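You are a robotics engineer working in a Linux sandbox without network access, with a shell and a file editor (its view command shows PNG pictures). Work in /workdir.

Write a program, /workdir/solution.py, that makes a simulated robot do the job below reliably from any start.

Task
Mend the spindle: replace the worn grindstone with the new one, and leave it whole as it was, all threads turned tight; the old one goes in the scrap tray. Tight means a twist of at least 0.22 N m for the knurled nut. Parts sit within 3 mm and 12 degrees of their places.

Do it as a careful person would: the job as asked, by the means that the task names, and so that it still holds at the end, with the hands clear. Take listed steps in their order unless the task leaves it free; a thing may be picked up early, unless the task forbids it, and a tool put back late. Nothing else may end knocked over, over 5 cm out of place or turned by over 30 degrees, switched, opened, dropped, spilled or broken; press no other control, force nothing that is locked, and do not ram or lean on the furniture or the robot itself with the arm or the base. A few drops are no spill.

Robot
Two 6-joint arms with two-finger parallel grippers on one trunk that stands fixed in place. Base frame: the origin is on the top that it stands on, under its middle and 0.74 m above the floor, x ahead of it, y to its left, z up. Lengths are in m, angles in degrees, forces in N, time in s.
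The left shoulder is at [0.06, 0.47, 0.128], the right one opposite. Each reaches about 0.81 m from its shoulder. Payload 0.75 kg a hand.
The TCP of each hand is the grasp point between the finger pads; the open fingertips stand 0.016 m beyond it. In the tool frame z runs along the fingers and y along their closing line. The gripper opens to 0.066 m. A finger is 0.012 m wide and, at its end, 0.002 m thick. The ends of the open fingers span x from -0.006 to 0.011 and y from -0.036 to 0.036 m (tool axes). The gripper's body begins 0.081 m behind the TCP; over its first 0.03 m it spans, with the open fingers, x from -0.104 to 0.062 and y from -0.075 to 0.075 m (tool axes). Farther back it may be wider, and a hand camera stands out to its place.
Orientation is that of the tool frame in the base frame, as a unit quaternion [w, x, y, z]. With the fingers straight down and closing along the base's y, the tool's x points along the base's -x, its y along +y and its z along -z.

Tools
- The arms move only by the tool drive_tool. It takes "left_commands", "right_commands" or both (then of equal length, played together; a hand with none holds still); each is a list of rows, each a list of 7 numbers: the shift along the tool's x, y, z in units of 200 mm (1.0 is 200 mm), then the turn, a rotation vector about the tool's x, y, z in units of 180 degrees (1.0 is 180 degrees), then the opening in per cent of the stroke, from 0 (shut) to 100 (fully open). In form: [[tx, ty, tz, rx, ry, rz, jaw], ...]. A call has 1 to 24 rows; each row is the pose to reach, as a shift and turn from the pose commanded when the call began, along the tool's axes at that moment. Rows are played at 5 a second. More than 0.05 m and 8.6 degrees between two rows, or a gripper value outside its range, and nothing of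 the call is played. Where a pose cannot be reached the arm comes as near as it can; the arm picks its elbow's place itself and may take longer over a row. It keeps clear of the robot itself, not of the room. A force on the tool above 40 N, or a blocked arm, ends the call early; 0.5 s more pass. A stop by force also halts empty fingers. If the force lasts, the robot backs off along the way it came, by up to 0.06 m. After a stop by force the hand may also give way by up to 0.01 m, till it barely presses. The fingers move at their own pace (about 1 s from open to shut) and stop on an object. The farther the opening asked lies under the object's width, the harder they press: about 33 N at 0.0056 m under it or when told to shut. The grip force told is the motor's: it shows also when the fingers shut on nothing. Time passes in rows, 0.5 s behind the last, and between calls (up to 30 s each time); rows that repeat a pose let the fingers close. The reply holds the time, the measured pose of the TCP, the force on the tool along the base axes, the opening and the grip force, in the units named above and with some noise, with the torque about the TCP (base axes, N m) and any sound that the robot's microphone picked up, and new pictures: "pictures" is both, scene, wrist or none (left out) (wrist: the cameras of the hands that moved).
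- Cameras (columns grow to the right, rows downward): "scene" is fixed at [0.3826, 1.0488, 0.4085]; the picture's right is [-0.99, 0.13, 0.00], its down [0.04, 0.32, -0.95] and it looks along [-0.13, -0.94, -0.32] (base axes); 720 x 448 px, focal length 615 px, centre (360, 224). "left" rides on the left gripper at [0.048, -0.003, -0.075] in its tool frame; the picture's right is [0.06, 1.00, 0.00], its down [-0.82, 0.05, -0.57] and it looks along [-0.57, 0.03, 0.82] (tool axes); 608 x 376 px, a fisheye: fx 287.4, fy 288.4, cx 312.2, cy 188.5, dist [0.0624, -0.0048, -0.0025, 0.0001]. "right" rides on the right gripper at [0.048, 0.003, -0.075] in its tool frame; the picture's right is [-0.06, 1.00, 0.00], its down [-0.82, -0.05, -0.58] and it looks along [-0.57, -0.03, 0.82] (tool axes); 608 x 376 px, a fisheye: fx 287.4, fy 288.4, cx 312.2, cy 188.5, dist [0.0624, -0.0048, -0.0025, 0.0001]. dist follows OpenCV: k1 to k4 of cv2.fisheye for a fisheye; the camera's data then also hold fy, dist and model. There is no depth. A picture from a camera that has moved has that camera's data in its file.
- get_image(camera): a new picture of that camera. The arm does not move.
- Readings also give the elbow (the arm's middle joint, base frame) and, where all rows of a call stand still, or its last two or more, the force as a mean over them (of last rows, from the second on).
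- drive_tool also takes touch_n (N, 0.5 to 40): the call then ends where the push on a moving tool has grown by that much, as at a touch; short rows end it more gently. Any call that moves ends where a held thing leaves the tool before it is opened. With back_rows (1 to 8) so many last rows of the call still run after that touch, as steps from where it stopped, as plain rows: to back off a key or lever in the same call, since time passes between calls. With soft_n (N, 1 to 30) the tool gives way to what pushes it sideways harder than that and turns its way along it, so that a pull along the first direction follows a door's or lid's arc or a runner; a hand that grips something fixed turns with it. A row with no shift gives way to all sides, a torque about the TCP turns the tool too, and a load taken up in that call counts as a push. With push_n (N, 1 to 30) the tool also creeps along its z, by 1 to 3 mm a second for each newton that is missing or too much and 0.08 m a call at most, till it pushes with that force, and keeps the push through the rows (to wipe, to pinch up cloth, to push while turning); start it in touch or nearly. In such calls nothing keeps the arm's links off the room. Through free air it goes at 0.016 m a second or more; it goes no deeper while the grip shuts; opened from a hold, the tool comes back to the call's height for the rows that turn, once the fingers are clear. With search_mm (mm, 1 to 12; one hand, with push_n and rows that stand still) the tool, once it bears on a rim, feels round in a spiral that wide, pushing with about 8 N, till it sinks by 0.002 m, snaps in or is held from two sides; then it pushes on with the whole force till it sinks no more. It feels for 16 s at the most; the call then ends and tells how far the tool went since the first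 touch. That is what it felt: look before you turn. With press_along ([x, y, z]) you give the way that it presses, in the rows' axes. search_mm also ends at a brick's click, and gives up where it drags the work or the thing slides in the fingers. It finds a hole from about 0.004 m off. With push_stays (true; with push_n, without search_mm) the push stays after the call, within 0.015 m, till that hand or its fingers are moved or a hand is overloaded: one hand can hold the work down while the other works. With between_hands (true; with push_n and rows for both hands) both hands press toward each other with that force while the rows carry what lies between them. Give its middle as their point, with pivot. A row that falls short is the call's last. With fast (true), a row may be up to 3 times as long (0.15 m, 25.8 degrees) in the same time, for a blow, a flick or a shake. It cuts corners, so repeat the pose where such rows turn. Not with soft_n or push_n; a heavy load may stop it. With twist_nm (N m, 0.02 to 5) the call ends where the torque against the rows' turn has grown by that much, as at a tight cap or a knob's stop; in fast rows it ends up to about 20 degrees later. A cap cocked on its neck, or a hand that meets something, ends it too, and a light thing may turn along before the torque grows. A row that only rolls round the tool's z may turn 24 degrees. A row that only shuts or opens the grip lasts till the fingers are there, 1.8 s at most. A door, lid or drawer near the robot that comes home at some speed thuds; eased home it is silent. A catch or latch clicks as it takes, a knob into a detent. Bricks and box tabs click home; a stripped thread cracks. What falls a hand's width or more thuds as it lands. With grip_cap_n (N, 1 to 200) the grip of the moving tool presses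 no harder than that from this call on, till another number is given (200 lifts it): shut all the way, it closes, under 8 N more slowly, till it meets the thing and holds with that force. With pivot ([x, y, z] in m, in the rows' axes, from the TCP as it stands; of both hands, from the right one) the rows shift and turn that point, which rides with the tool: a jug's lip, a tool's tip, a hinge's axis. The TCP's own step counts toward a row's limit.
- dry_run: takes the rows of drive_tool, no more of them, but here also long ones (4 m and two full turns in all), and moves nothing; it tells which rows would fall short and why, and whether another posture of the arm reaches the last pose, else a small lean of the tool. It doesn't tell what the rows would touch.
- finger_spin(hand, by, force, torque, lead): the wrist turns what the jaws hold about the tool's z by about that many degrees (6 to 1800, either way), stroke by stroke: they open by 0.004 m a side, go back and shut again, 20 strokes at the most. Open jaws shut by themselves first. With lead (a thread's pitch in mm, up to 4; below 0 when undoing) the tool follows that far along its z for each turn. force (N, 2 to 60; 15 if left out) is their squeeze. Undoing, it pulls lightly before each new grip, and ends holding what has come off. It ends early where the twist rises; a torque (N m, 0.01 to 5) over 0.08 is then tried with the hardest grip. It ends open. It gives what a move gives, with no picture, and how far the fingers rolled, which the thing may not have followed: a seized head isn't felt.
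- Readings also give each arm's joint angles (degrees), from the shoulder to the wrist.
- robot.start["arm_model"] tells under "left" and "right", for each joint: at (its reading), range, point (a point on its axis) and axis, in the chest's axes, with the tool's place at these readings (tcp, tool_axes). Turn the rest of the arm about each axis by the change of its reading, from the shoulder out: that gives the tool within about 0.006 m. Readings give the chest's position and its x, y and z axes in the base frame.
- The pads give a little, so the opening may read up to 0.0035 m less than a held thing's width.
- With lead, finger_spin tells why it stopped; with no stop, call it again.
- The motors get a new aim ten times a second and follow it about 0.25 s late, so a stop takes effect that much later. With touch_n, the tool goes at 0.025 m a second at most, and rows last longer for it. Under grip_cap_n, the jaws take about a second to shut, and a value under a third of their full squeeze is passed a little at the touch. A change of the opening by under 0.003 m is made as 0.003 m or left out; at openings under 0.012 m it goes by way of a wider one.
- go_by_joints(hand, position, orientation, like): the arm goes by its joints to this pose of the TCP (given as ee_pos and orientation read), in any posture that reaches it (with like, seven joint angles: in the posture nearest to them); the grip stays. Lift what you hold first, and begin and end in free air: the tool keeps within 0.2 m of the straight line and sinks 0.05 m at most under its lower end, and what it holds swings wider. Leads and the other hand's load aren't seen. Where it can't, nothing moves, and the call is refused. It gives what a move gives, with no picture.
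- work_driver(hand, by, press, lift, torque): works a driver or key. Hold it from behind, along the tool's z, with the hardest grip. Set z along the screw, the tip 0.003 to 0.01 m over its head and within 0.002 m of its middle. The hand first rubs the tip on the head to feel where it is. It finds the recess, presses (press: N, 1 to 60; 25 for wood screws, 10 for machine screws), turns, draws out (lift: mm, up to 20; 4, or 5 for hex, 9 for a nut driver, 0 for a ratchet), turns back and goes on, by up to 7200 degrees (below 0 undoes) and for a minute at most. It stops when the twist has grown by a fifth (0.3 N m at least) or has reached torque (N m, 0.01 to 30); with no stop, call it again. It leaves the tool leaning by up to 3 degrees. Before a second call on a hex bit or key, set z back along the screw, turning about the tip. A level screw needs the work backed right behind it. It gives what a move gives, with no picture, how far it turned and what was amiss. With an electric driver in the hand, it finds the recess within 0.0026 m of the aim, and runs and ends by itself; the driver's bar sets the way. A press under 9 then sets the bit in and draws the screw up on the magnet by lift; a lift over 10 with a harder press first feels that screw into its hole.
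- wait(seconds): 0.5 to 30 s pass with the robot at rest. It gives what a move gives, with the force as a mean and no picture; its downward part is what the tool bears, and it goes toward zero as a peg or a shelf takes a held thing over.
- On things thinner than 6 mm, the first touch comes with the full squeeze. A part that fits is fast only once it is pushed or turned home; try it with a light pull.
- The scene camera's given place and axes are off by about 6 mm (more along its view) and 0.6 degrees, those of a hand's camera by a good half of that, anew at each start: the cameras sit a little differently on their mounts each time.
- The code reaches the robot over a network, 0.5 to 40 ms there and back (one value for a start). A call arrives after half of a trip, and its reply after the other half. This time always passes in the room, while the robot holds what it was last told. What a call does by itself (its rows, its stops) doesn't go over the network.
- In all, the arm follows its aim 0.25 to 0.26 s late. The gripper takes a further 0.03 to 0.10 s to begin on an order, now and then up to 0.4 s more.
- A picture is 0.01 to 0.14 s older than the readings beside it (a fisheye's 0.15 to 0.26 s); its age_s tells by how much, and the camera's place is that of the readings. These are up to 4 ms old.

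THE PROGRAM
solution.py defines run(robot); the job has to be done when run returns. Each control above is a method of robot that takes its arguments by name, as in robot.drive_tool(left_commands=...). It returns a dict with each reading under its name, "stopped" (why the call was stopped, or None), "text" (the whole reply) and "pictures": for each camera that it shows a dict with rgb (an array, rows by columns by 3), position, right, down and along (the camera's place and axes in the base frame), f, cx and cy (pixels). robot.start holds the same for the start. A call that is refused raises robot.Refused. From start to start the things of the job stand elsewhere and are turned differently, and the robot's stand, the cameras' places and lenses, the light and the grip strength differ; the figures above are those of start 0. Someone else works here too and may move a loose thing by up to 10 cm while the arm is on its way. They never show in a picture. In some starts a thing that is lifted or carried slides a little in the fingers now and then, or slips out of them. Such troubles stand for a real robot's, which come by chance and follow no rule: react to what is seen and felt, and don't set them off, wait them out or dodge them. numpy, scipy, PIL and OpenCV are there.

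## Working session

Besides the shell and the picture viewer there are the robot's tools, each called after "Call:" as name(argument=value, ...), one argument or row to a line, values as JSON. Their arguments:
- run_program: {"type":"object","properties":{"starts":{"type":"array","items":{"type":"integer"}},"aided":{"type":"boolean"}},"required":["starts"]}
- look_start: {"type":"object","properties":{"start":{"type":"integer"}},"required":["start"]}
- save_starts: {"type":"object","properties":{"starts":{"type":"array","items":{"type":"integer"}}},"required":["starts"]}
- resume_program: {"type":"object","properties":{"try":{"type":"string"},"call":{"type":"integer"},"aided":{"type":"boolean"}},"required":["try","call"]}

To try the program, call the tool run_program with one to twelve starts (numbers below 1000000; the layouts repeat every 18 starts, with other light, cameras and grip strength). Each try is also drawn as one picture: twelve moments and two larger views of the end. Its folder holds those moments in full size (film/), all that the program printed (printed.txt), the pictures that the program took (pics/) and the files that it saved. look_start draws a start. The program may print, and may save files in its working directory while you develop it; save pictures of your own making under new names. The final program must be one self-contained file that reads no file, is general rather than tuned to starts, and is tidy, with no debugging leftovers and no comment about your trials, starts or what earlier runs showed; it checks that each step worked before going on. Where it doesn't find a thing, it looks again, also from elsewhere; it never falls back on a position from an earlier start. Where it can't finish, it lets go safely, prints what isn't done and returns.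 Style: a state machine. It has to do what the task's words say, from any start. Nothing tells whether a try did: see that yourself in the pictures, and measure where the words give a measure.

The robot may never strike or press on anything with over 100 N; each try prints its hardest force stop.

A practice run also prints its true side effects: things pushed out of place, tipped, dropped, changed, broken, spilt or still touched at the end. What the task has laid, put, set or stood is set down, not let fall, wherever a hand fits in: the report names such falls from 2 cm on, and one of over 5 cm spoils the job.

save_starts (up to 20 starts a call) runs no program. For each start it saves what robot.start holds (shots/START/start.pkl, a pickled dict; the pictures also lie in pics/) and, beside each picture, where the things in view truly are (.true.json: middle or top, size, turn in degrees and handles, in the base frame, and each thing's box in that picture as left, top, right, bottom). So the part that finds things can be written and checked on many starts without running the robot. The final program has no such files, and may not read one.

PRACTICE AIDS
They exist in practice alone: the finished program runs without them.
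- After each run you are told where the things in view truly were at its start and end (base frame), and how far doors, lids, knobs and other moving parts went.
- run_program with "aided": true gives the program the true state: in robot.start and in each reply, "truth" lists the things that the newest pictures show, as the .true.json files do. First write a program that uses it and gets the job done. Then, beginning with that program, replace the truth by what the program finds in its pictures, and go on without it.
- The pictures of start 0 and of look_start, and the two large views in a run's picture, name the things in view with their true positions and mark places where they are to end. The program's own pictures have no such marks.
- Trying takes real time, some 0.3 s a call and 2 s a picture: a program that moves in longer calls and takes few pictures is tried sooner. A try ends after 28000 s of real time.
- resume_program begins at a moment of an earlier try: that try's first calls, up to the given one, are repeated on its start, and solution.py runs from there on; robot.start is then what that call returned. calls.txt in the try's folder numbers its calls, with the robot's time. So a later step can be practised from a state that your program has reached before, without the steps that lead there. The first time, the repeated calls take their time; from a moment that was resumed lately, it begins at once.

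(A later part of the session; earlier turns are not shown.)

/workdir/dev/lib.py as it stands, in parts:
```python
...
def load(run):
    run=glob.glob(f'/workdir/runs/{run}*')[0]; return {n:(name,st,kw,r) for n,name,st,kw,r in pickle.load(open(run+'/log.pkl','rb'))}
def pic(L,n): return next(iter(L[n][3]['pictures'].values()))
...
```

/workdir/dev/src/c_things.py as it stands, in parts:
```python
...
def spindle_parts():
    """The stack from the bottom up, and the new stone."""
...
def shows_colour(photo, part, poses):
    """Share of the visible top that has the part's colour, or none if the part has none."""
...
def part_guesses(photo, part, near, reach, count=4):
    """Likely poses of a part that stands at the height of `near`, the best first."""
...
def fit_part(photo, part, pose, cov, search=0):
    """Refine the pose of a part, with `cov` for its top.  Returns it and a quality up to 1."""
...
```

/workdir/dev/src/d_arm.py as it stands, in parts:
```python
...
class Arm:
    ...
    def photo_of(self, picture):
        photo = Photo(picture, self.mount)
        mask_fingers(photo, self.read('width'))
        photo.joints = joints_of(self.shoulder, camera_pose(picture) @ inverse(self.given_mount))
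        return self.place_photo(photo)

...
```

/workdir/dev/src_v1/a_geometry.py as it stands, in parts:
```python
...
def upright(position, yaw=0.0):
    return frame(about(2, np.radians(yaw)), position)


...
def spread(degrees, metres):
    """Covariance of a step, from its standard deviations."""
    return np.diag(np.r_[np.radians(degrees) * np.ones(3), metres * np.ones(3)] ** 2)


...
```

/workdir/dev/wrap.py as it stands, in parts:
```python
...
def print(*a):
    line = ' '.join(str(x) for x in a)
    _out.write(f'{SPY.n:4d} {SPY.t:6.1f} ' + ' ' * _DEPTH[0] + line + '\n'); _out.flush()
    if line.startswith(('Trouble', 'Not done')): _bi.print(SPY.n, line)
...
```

View /workdir/view/m.png

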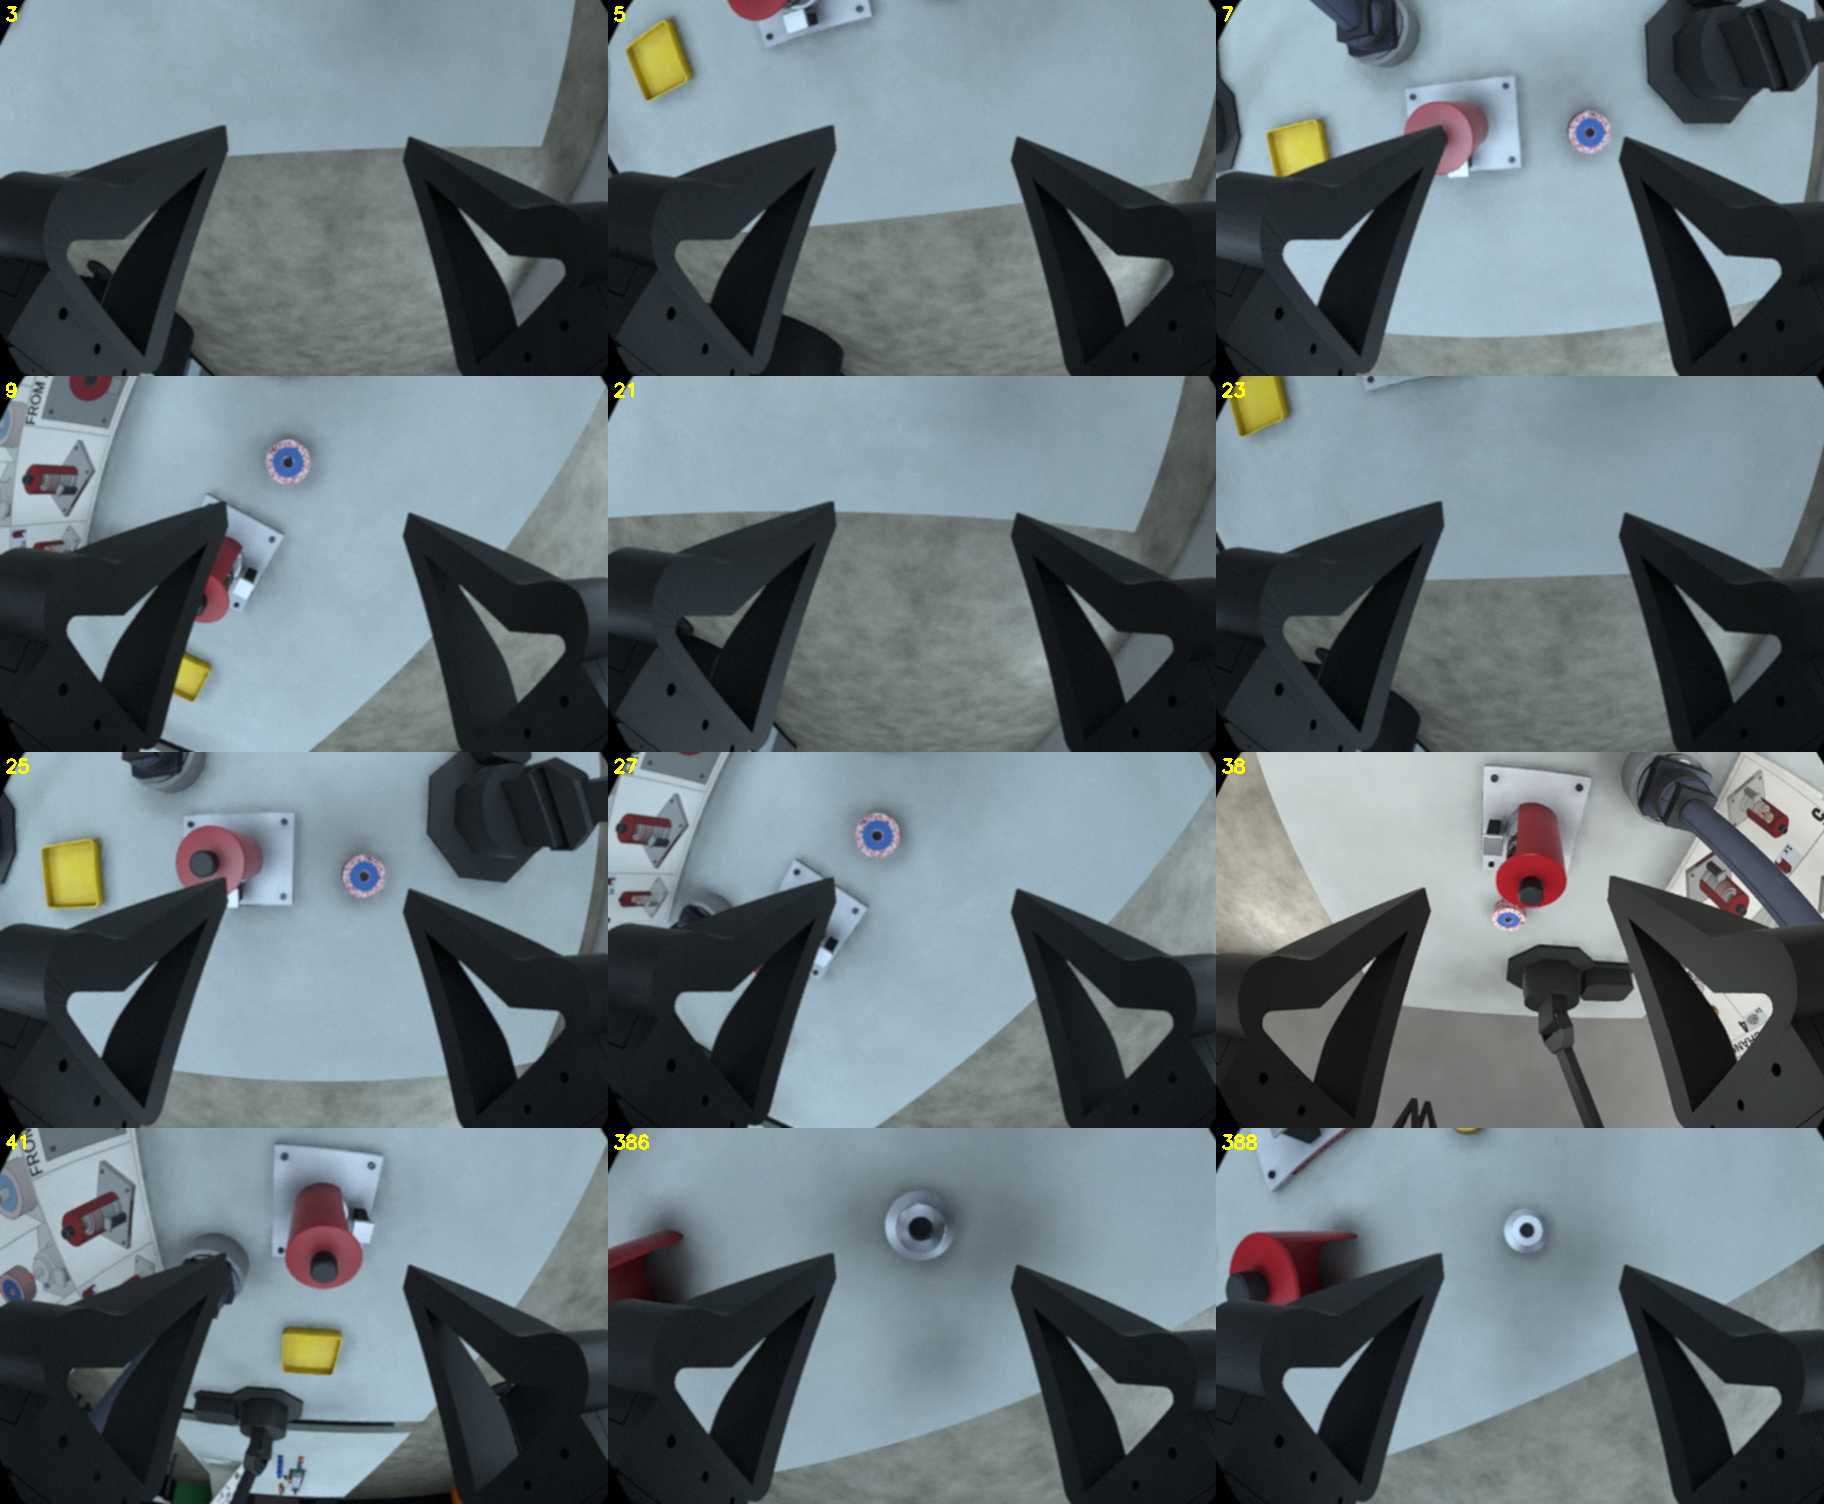

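```bash
cd /workdir/dev; cat >> lib.py <<'E'
_NAMES = {'worn stone': 'worn grindstone', 'new stone': 'new grindstone', 'flange': 'clamp flange', 'nut': 'knurled nut', 'guard': 'wheel guard'}
class Run:
    """a logged run: job from a snapshot, photos by call number"""
    def __init__(s,run,snap='guard_off'):
        s.dir=glob.glob(f'/workdir/runs/{run}*')[0]; s.L=load(run); s.job=s.snap(snap); s.name=run
        s.lines=[l for l in open(s.dir+'/out.txt') if l[:4].strip().isdigit()]
    def snap(s,name):
        class U(pickle.Unpickler):
            def persistent_load(u,i): return None if i in('robot','none') else globals()[i[2:]]
        fs=sorted(glob.glob(f'{s.dir}/snap_*{name}.pkl'),key=lambda f:int(f.split('snap_')[1].split('_')[0]))
        return U(open(fs[0],'rb')).load()
    def arm(s,n):
        side=s.L[n][2]['camera']; arm=s.job.arms[side=='right']; k=n
        while side+'_width' not in s.L[k][3]: k-=1
        arm.reading=s.L[k][3]; return arm
    def P(s,n): return s.arm(n).photo_of(pic(s.L,n))
    def truth(s,n,name):
        for k in (n+1,n):
            for t in s.L.get(k,[0,0,0,{}])[3].get('truth',[]):
                if t['name']==_NAMES.get(name,name) and 'centre' in t: return t
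    def calls(s,word):
        return [(int(l.split()[0]),l) for l in s.lines if l.split()[2:3]==[word]]
def vec(text,k=0):
    import re
    return np.array(eval(re.findall(r'\(-?[\d.]+,-?[\d.]+,-?[\d.]+\)',text)[k]))/1e3
E
python3 - <<'E'
from lib import *
R=Run('027'); parts=spindle_parts(); fl=parts[1]; fl.place='table'
for n in (386,388,390):
    ph=R.P(n); near=np.array([.3985,.2395,.001])
    print(n,[(round(float(s),2),p[:3,3]) for s,p in part_guesses(ph,fl,near,.12)],shows_colour(ph,fl,upright(near)[None]),fit_part(ph,fl,upright(near),spread(.1,.002),8)[1],ph.grain)
# colour cast: fingers vs table
for s in list(range(18))+list(range(100,112)):
    st=pickle.load(open(f'/workdir/shots/{s}/start.pkl','rb')); o=f'{s}'
    for side in ('left','right'):
        im=st['pictures'][side]['rgb'].astype(float); f=np.r_[im[330:370,10:110].reshape(-1,3),im[330:370,500:600].reshape(-1,3)].mean(0); t=np.median(im[10:110].reshape(-1,3),axis=0)
        o+=f'  finger {f.round(0)} {np.round(f/f.mean(),2)} top {t} {np.round(t/t.mean(),2)}'
    print(o)
E
```

```text
386 [(0.19, array([0.3985, 0.2395, 0.001 ])), (0.08, array([0.3925, 0.2431, 0.001 ])), (0.08, array([0.4045, 0.2419, 0.001 ])), (0.08, array([0.3997, 0.2461, 0.001 ]))] [0.2632] 0.35969820556082804 2.3295520544052124
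388 [(0.26, array([0.3985, 0.2404, 0.001 ])), (0.09, array([0.3985, 0.2279, 0.001 ])), (0.07, array([0.2917, 0.2359, 0.001 ]))] [0.3439] 0.5792928637621535 2.3686182498931885
390 [(0.18, array([0.3991, 0.2395, 0.001 ])), (0.08, array([0.3967, 0.2335, 0.001 ])), (0.08, array([0.4051, 0.2419, 0.001 ])), (0.07, array([0.3925, 0.2401, 0.001 ]))] [0.2757] 0.41977447213615515 2.296576887369156
0  finger [26. 27. 26.] [0.98 1.03 0.99] top [163. 169. 168.] [0.98 1.01 1.01]  finger [18. 19. 18.] [0.98 1.04 0.98] top [ 99. 100.  91.] [1.02 1.03 0.94]
1  finger [29. 27. 24.] [1.07 1.02 0.91] top [169. 165. 154.] [1.04 1.01 0.95]  finger [29. 28. 25.] [1.06 1.01 0.93] top [138. 129. 112.] [1.09 1.02 0.89]
2  finger [26. 27. 25.] [1.   1.04 0.96] top [174. 183. 175.] [0.98 1.03 0.99]  finger [24. 24. 22.] [1.02 1.02 0.96] top [148. 145. 128.] [1.05 1.03 0.91]
3  finger [53. 51. 46.] [1.06 1.01 0.93] top [190. 187. 174.] [1.03 1.02 0.95]  finger [39. 40. 36.] [1.02 1.03 0.94] top [160. 164. 152.] [1.01 1.03 0.96]
4  finger [29. 29. 27.] [1.04 1.03 0.94] top [146. 149. 139.] [1.01 1.03 0.96]  finger [93. 93. 89.] [1.01 1.01 0.97] top [255. 255. 255.] [1. 1. 1.]
5  finger [27. 26. 25.] [1.04 1.   0.96] top [185. 184. 182.] [1.01 1.   0.99]  finger [16. 17. 17.] [0.96 1.02 1.02] top [112. 112. 105.] [1.02 1.02 0.96]
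6  finger [48. 49. 47.] [0.99 1.03 0.98] top [151. 157. 148.] [0.99 1.03 0.97]  finger [39. 41. 39.] [0.98 1.03 0.99] top [186. 199. 192.] [0.97 1.03 1.  ]
7  finger [23. 22. 22.] [1.02 1.   0.99] top [178. 171. 166.] [1.04 1.   0.97]  finger [17. 17. 16.] [1.02 1.   0.98] top [117. 112. 102.] [1.06 1.02 0.92]
8  finger [28. 26. 24.] [1.07 1.01 0.91] top [164. 159. 149.] [1.04 1.01 0.95]  finger [32. 30. 27.] [1.08 1.01 0.91] top [155. 143. 125.] [1.1  1.01 0.89]
9  finger [39. 37. 36.] [1.04 0.99 0.97] top [156. 155. 151.] [1.01 1.01 0.98]  finger [36. 35. 34.] [1.04 1.   0.96] top [185. 185. 178.] [1.01 1.01 0.97]
10  finger [41. 41. 37.] [1.03 1.03 0.93] top [210. 214. 201.] [1.01 1.03 0.96]  finger [30. 29. 25.] [1.07 1.03 0.9 ] top [166. 156. 132.] [1.1  1.03 0.87]
11  finger [23. 23. 22.] [1.01 1.02 0.97] top [187. 178. 172.] [1.04 0.99 0.96]  finger [25. 27. 26.] [0.97 1.03 1.  ] top [138. 139. 127.] [1.02 1.03 0.94]
12  finger [25. 25. 24.] [1.01 1.01 0.98] top [172. 175. 173.] [0.99 1.01 1.  ]  finger [19. 19. 18.] [1.04 1.01 0.95] top [121. 114. 102.] [1.08 1.01 0.91]
13  finger [31. 33. 35.] [0.95 1.01 1.04] top [152. 165. 172.] [0.93 1.01 1.06]  finger [22. 23. 24.] [0.95 1.01 1.04] top [168. 178. 183.] [0.95 1.01 1.04]
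14  finger [22. 21. 19.] [1.08 1.01 0.91] top [184. 179. 169.] [1.04 1.01 0.95]  finger [33. 29. 26.] [1.12 1.   0.88] top [179. 159. 136.] [1.13 1.01 0.86]
15  finger [34. 35. 36.] [0.96 1.01 1.04] top [142. 153. 155.] [0.95 1.02 1.03]  finger [26. 28. 28.] [0.95 1.02 1.03] top [165. 181. 181.] [0.94 1.03 1.03]
16  finger [30. 29. 28.] [1.05 1.   0.95] top [185. 184. 179.] [1.01 1.01 0.98]  finger [32. 30. 28.] [1.06 1.   0.94] top [163. 152. 136.] [1.08 1.01 0.9 ]
17  finger [43. 41. 36.] [1.07 1.02 0.9 ] top [167. 158. 135.] [1.09 1.03 0.88]  finger [27. 27. 25.] [1.02 1.03 0.95] top [187. 192. 181.] [1.   1.03 0.97]
100  finger [30. 32. 30.] [0.98 1.05 0.98] top [193. 208. 200.] [0.96 1.04 1.  ]  finger [22. 22. 21.] [1.01 1.03 0.96] top [130. 127. 112.] [1.06 1.03 0.91]
101  finger [45. 46. 47.] [0.98 1.   1.01] top [155. 159. 157.] [0.99 1.01 1.  ]  finger [29. 29. 28.] [1.02 1.01 0.97] top [127. 122. 110.] [1.06 1.02 0.92]
102  finger [22. 20. 18.] [1.1  1.01 0.89] top [152. 147. 138.] [1.04 1.01 0.95]  finger [31. 31. 29.] [1.03 1.01 0.95] top [110. 103.  91.] [1.09 1.02 0.9 ]
103  finger [32. 32. 31.] [1.02 1.01 0.97] top [170. 174. 172.] [0.99 1.01 1.  ]  finger [30. 31. 31.] [0.99 1.01 1.  ] top [197. 205. 203.] [0.98 1.02 1.01]
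104  finger [19. 19. 18.] [1.   1.03 0.97] top [152. 156. 150.] [1.   1.02 0.98]  finger [22. 21. 20.] [1.03 1.02 0.95] top [114. 110.  97.] [1.07 1.03 0.91]
105  finger [48. 49. 51.] [0.97 1.   1.04] top [147. 157. 157.] [0.96 1.02 1.02]  finger [50. 48. 48.] [1.03 0.98 0.99] top [196. 195. 191.] [1.01 1.01 0.98]
106  finger [36. 38. 38.] [0.96 1.02 1.01] top [186. 198. 199.] [0.96 1.02 1.02]  finger [17. 18. 16.] [1.01 1.04 0.95] top [116. 115. 102.] [1.05 1.04 0.92]
107  finger [25. 24. 22.] [1.06 1.02 0.93] top [131. 123. 106.] [1.09 1.02 0.88]  finger [33. 31. 28.] [1.08 1.01 0.91] top [231. 224. 207.] [1.05 1.02 0.94]
108  finger [21. 22. 21.] [1.01 1.02 0.97] top [152. 157. 155.] [0.98 1.02 1.  ]  finger [23. 24. 21.] [1.02 1.04 0.94] top [113. 111.  96.] [1.06 1.04 0.9 ]
109  finger [34. 35. 35.] [0.98 1.01 1.02] top [183. 189. 193.] [0.97 1.   1.02]  finger [38. 37. 36.] [1.03 1.01 0.96] top [142. 136. 123.] [1.06 1.02 0.92]
110  finger [32. 33. 33.] [0.97 1.02 1.  ] top [199. 210. 210.] [0.96 1.02 1.02]  finger [20. 20. 19.] [1.   1.01 0.98] top [122. 118. 107.] [1.05 1.02 0.93]
111  finger [38. 38. 37.] [1.01 1.   0.99] top [136. 138. 135.] [1.   1.01 0.99]  finger [36. 37. 37.] [0.98 1.01 1.01] top [153. 160. 159.] [0.97 1.02 1.01]
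```

```bash
cd /workdir; ls; wc -l dev/src/*; cat dev/src/a_geometry.py dev/src/b_photo.py
```

```text
dev
pics
runs
shots
solution.py
start0
view
  143 dev/src/a_geometry.py
  169 dev/src/b_photo.py
  348 dev/src/c_things.py
  253 dev/src/d_arm.py
  149 dev/src/e_room.py
  670 dev/src/f_job.py
 1732 total
"""Change the grindstone of the spindle.

Guard, nut and flange are taken off and parked on the table, the worn stone goes into the
scrap tray, and the new stone, flange, nut and guard are fitted again.  Every move is aimed
with the hand cameras.  Lengths are in metres, joint angles in radians, other angles in
degrees, and poses are 4 x 4 matrices.
"""
from dataclasses import dataclass, field
from enum import Enum

import cv2
import numpy as np
from scipy.signal import fftconvolve
from scipy.spatial.transform import Rotation


class Setback(Exception):
    """A step did not work out; it may be tried again."""


# ---------------------------------------------------------------------------------- geometry

UP = np.array([0.0, 0.0, 1.0])


def about(axis, radians):
    """Rotation matrices about a coordinate axis (0, 1 or 2), for any array of angles."""
    i, j = (axis + 1) % 3, (axis + 2) % 3
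    matrix = np.zeros(np.shape(radians) + (3, 3))
    matrix[..., axis, axis] = 1
    matrix[..., i, i] = matrix[..., j, j] = np.cos(radians)
    matrix[..., j, i] = np.sin(radians)
    matrix[..., i, j] = -np.sin(radians)
    return matrix


def frame(rotation, position):
    shape = np.broadcast_shapes(np.shape(rotation)[:-2], np.shape(position)[:-1])
    pose = np.zeros(shape + (4, 4))
    pose[..., :3, :3], pose[..., :3, 3], pose[..., 3, 3] = rotation, position, 1
    return pose


def upright(position, yaw=0.0):
    return frame(about(2, np.radians(yaw)), position)


def inverse(pose):
    return np.linalg.inv(pose)


def apply(pose, points):
    return points @ np.swapaxes(pose[..., :3, :3], -1, -2) + pose[..., None, :3, 3]


def raised(pose, height):
    return upright(np.multiply.outer(height, UP)) @ pose


def nudge(step):
    """The pose of a small step: a rotation vector, then a shift."""
    return frame(Rotation.from_rotvec(step[:3]).as_matrix(), step[3:])


def step_of(pose):
    return np.r_[Rotation.from_matrix(pose[:3, :3]).as_rotvec(), pose[:3, 3]]


def spread(degrees, metres):
    """Covariance of a step, from its standard deviations."""
    return np.diag(np.r_[np.radians(degrees) * np.ones(3), metres * np.ones(3)] ** 2)


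def distance(a, b):
    """Distance on the table's plane."""
    a, b = np.asarray(a), np.asarray(b)
    return np.hypot(a[..., 0] - b[..., 0], a[..., 1] - b[..., 1])


def wrapped(degrees):
    return (degrees + 180) % 360 - 180


def grid(xs, ys, z=0.0):
    """Points of a level grid, indexed [y, x]."""
    x, y = np.meshgrid(xs, ys)
    return np.dstack([x, y, np.full(x.shape, z)])


def span(half, step):
    count = int(round(half / step))
    return np.arange(-count, count + 1) * step


def heading(vector):
    return np.degrees(np.arctan2(vector[..., 1], vector[..., 0]))


def angle_between(a, b):
    """Degrees by which the orientations of poses differ."""
    trace = (a[..., :3, :3] * b[..., :3, :3]).sum(axis=(-1, -2))
    return np.degrees(np.arccos(np.clip((trace - 1) / 2, -1, 1)))


def hand_pose(point, yaw, lean, at=np.zeros(3)):
    """Tool pose with the fingers down and the place `at` of the tool frame at `point`.

    The hand leans about its closing line, the wrist moving toward the heading `yaw`."""
    rotation = about(2, np.radians(yaw)) @ about(1, np.radians(np.add(lean, 180)))
    return frame(rotation, point - (rotation @ np.asarray(at)[..., None])[..., 0])


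# -------------------------------------------------------------------------------- kinematics

UPPER_ARM, FOREARM, WRIST_TO_TCP = np.hypot(0.06, 0.3), 0.3, 0.2
ELBOW_BEND = np.arctan2(0.06, 0.3)


def elbow_of(shoulder, q):
    link = about(2, q[..., 0]) @ about(1, q[..., 1] + ELBOW_BEND)
    return shoulder + UPPER_ARM * link[..., 2]


def pose_of(shoulder, q):
    forearm = about(2, q[..., 0]) @ about(1, q[..., 1] + q[..., 2])
    tool = forearm @ about(2, q[..., 3]) @ about(1, q[..., 4]) @ about(2, q[..., 5])
    wrist = elbow_of(shoulder, q) + FOREARM * forearm[..., 2]
    return frame(tool, wrist + WRIST_TO_TCP * tool[..., 2])


def joints_of(shoulder, pose):
    """Elbow-up joint angles for tool poses; the arm is stretched where they are too far."""
    x, y, z = np.moveaxis(pose[..., :3, 3] - WRIST_TO_TCP * pose[..., :3, 2] - shoulder, -1, 0)
    cosine = (x * x + y * y + z * z - UPPER_ARM ** 2 - FOREARM ** 2) / (2 * UPPER_ARM * FOREARM)
    elbow = np.arccos(np.clip(cosine, -1, 1))
    swing = np.arctan2(y, x)
    tip = np.arctan2(np.hypot(x, y), z) - np.arctan2(FOREARM * np.sin(elbow),
                                                     UPPER_ARM + FOREARM * np.cos(elbow))
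    w = np.swapaxes(about(2, swing) @ about(1, tip + elbow), -1, -2) @ pose[..., :3, :3]
    return np.stack([swing, tip - ELBOW_BEND, elbow + ELBOW_BEND,
                     np.arctan2(w[..., 1, 2], w[..., 0, 2]),
                     np.arccos(np.clip(w[..., 2, 2], -1, 1)),
                     np.arctan2(w[..., 2, 1], -w[..., 2, 0])], axis=-1)


# ---------------------------------------------------------------------------------- pictures

def camera_pose(picture):
    u, _, v = np.linalg.svd(np.array([picture['right'], picture['down'], picture['along']]).T)
    return frame(u @ v, np.array(picture['position']))


def blur(image, sigma):
    return cv2.GaussianBlur(image.astype(np.float32), (0, 0), sigma)


def slopes(image):
    return (cv2.Sobel(image, cv2.CV_32F, 1, 0, scale=1 / 8),
            cv2.Sobel(image, cv2.CV_32F, 0, 1, scale=1 / 8))


def sample(image, pixels, border=cv2.BORDER_REPLICATE):
    """Interpolated values of an image at an array of pixel positions."""
    flat = pixels.reshape(len(pixels), -1, 2).astype(np.float32)
    values = cv2.remap(image, flat, None, cv2.INTER_LINEAR, borderMode=border)
    return values.reshape(pixels.shape[:-1] + image.shape[2:])


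def colour_share(rgb, colour):
    """How clearly pixels are red, yellow or blue, from 0 to 1."""
    r, g, b = np.moveaxis(rgb, -1, 0)
    excess = {'red': r - np.maximum(g, b) - np.maximum(g - b, 0),
              'yellow': np.minimum(r, g) - b - 0.3 * abs(r - g),
              'blue': b - r}[colour]
    return np.clip((excess / (rgb.max(axis=-1) + 15) - 0.1) / 0.15, 0, 1).astype(np.float32)


class Photo:
    """A hand camera's picture, with the camera's pose and the pixels the fingers leave free."""

    def __init__(self, picture, pose):
        self.pose = pose
        self.focus = np.array([picture['f'], picture['fy']])
        self.middle = np.array([picture['cx'], picture['cy']])
        self.bend = np.r_[picture['dist'][::-1], 1]
        self.rgb = blur(picture['rgb'], 0.8)
        self.free = np.zeros(self.rgb.shape[:2], np.float32)
        self.free[4:-4, 4:-4] = 1
        grey = self.rgb.mean(axis=2)
        slope = np.linalg.norm(np.dstack(slopes(self.rgb)), axis=2)
        self.grain = 1 + 1.5 * float(np.percentile(slope[grey >= np.median(grey)], 35))

    def pixels(self, points):
        x, y, z = np.tensordot(self.pose[:3, :3].T, points - self.pose[:3, 3], (1, -1))
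        radius = np.sqrt(x * x + y * y) + 1e-12
        angle = np.minimum(np.arctan2(radius, z), 1.5)
        scale = angle * np.polyval(self.bend, angle * angle) / radius
        return np.stack([x * scale, y * scale], axis=-1) * self.focus + self.middle

    def shows(self, pixels):
        return sample(self.free, pixels, cv2.BORDER_CONSTANT) > 0.5

    def pixel_size(self, point):
        return np.linalg.norm(point - self.pose[:3, 3]) / self.focus[0]


# An outline is an array of edge points: position, direction of the edge, and contrast
# (1 where the thing is known to be darker than what lies around it, else 0).

def circle(radius, z, count=48, centre=(0, 0), contrast=0):
    angle = np.linspace(0, 2 * np.pi, count, endpoint=False)
    c, s, one = np.cos(angle), np.sin(angle), np.ones(count)
    return np.c_[centre[0] + radius * c, centre[1] + radius * s, z * one, -s, c, 0 * one,
                 contrast * one]


def segment(start, end, count, contrast=0):
    way = np.subtract(end, start)
    points = start + np.outer((np.arange(count) + 0.5) / count, way)
    return np.c_[points, np.tile(np.r_[way / np.linalg.norm(way), contrast], (count, 1))]


def project(photo, outline, pose):
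    """Pixel positions of an outline and its outward normals in the picture."""
    pixels = photo.pixels(apply(pose, outline[:, :3]))
    along = photo.pixels(apply(pose, outline[:, :3] + 1e-4 * outline[:, 3:6])) - pixels
    along /= np.linalg.norm(along, axis=1, keepdims=True)
    return pixels, np.c_[-along[:, 1], along[:, 0]]


def edge_strength(change, contrast):
    """Strength of colour changes across edges (axes: edge point, trial, colour)."""
    signed = np.maximum(change.sum(axis=-1), 0) / np.sqrt(3)
    return np.where(contrast[:, None] > 0, signed, np.linalg.norm(change, axis=-1))


def best_shift(photo, pixels, normals, contrast, reach):
    """The shift in pixels that lays the most outline points on edges."""
    shifts = grid(span(reach, 1), span(reach, 1))[..., :2].reshape(-1, 2)
    across, down = (sample(slope, pixels[:, None] + shifts) for slope in slopes(blur(photo.rgb, 1)))
    change = across * normals[:, None, :1] + down * normals[:, None, 1:]
    askew = np.linalg.norm(across * normals[:, None, 1:] - down * normals[:, None, :1], axis=-1)
    strength = edge_strength(change, contrast)
    score = (strength / (strength + 2 * askew + 2 * photo.grain)).mean(axis=0)
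    return shifts[np.argmax(score * (1 - 0.1 * (shifts ** 2).sum(axis=1) / reach ** 2))]


def nearest_edges(photo, pixels, normals, contrast, reach):
    """For each outline point: how far along its normal an edge lies, and how clear it is."""
    steps = span(reach + 1, 0.5)
    line = pixels[:, None] + steps[:, None] * normals[:, None]
    aside = 1.2 * normals[:, None, ::-1] * [1, -1]
    profile = sum(sample(photo.rgb, line + k * aside) for k in (-1, 0, 1)) / 3
    strength = edge_strength((profile[:, 3:] - profile[:, :-3]) / 1.5, contrast)
    steps = steps[:-3] + 0.75
    left, mid, right = strength[:, :-2], strength[:, 1:-1], strength[:, 2:]
    peaks = mid * (mid >= left) * (mid >= right)
    pick = np.arange(len(pixels)), np.argmax(peaks * np.exp(-(steps[1:-1] / reach) ** 2), axis=1)
    a, b, c = left[pick], mid[pick], right[pick]
    offset = steps[1:-1][pick[1]] + 0.25 * np.clip((c - a) / (2 * b - a - c + 1e-6), -1, 1)
    return offset, np.clip(peaks[pick] / photo.grain - 0.7, 0, 1.5) / 1.5


@dataclass
class Fit:
    pose: np.ndarray
    step: np.ndarray
    cov: np.ndarray
    match: np.ndarray
    shown: np.ndarray

    def quality(self, which=slice(None)):
        return self.match[which].sum() / max(self.shown[which].sum(), 8)


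def align(photo, outline, pose, cov, search=0, pieces=1, start=np.zeros(6)):
    """Move `pose` by a step of prior covariance `cov` till the outline lies on edges.

    With `search`, each of the outline's `pieces` is first sought within so many pixels."""
    step, prior, contrast = start, np.linalg.inv(cov), outline[:, 6]
    posterior = cov

    def linearised():
        at = [photo.pixels(apply(pose @ nudge(step + d), outline[:, :3]))
              for d in np.r_[np.zeros((1, 6)), 1e-5 * np.eye(6)]]
        return at[0], np.stack([(moved - at[0]) / 1e-5 for moved in at[1:]], axis=-1)

    def solve(targets, normals, weight, slack):
        nonlocal step, posterior
        for _ in range(4):
            pixels, jacobian = linearised()
            miss = ((targets - pixels) * normals).sum(axis=1)
            rows = np.einsum('ni,nij->nj', normals, jacobian)
            trust = weight / (1 + (miss / slack) ** 2)
            posterior = np.linalg.inv(prior + rows.T @ (trust[:, None] * rows))
            step = step + posterior @ (rows.T @ (trust * miss) - prior @ step)
        return miss

    if search:
        pixels, normals = project(photo, outline, pose @ nudge(step))
        shown = photo.shows(pixels)
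        for piece in np.array_split(np.arange(len(outline)), pieces):
            used = piece[shown[piece]]
            if len(used):
                pixels[piece] += best_shift(photo, pixels[used], normals[used], contrast[used], search)
        solve(pixels, normals, shown / 4, 50)
    for reach in (5, 3.5, 2.5, 2):
        pixels, normals = project(photo, outline, pose @ nudge(step))
        shown = photo.shows(pixels)
        offset, clarity = nearest_edges(photo, pixels, normals, contrast, reach)
        miss = solve(pixels + offset[:, None] * normals, normals, clarity * shown, reach / 3)
    return Fit(pose @ nudge(step), step, posterior, clarity * shown * (abs(miss) < 1), shown)
```

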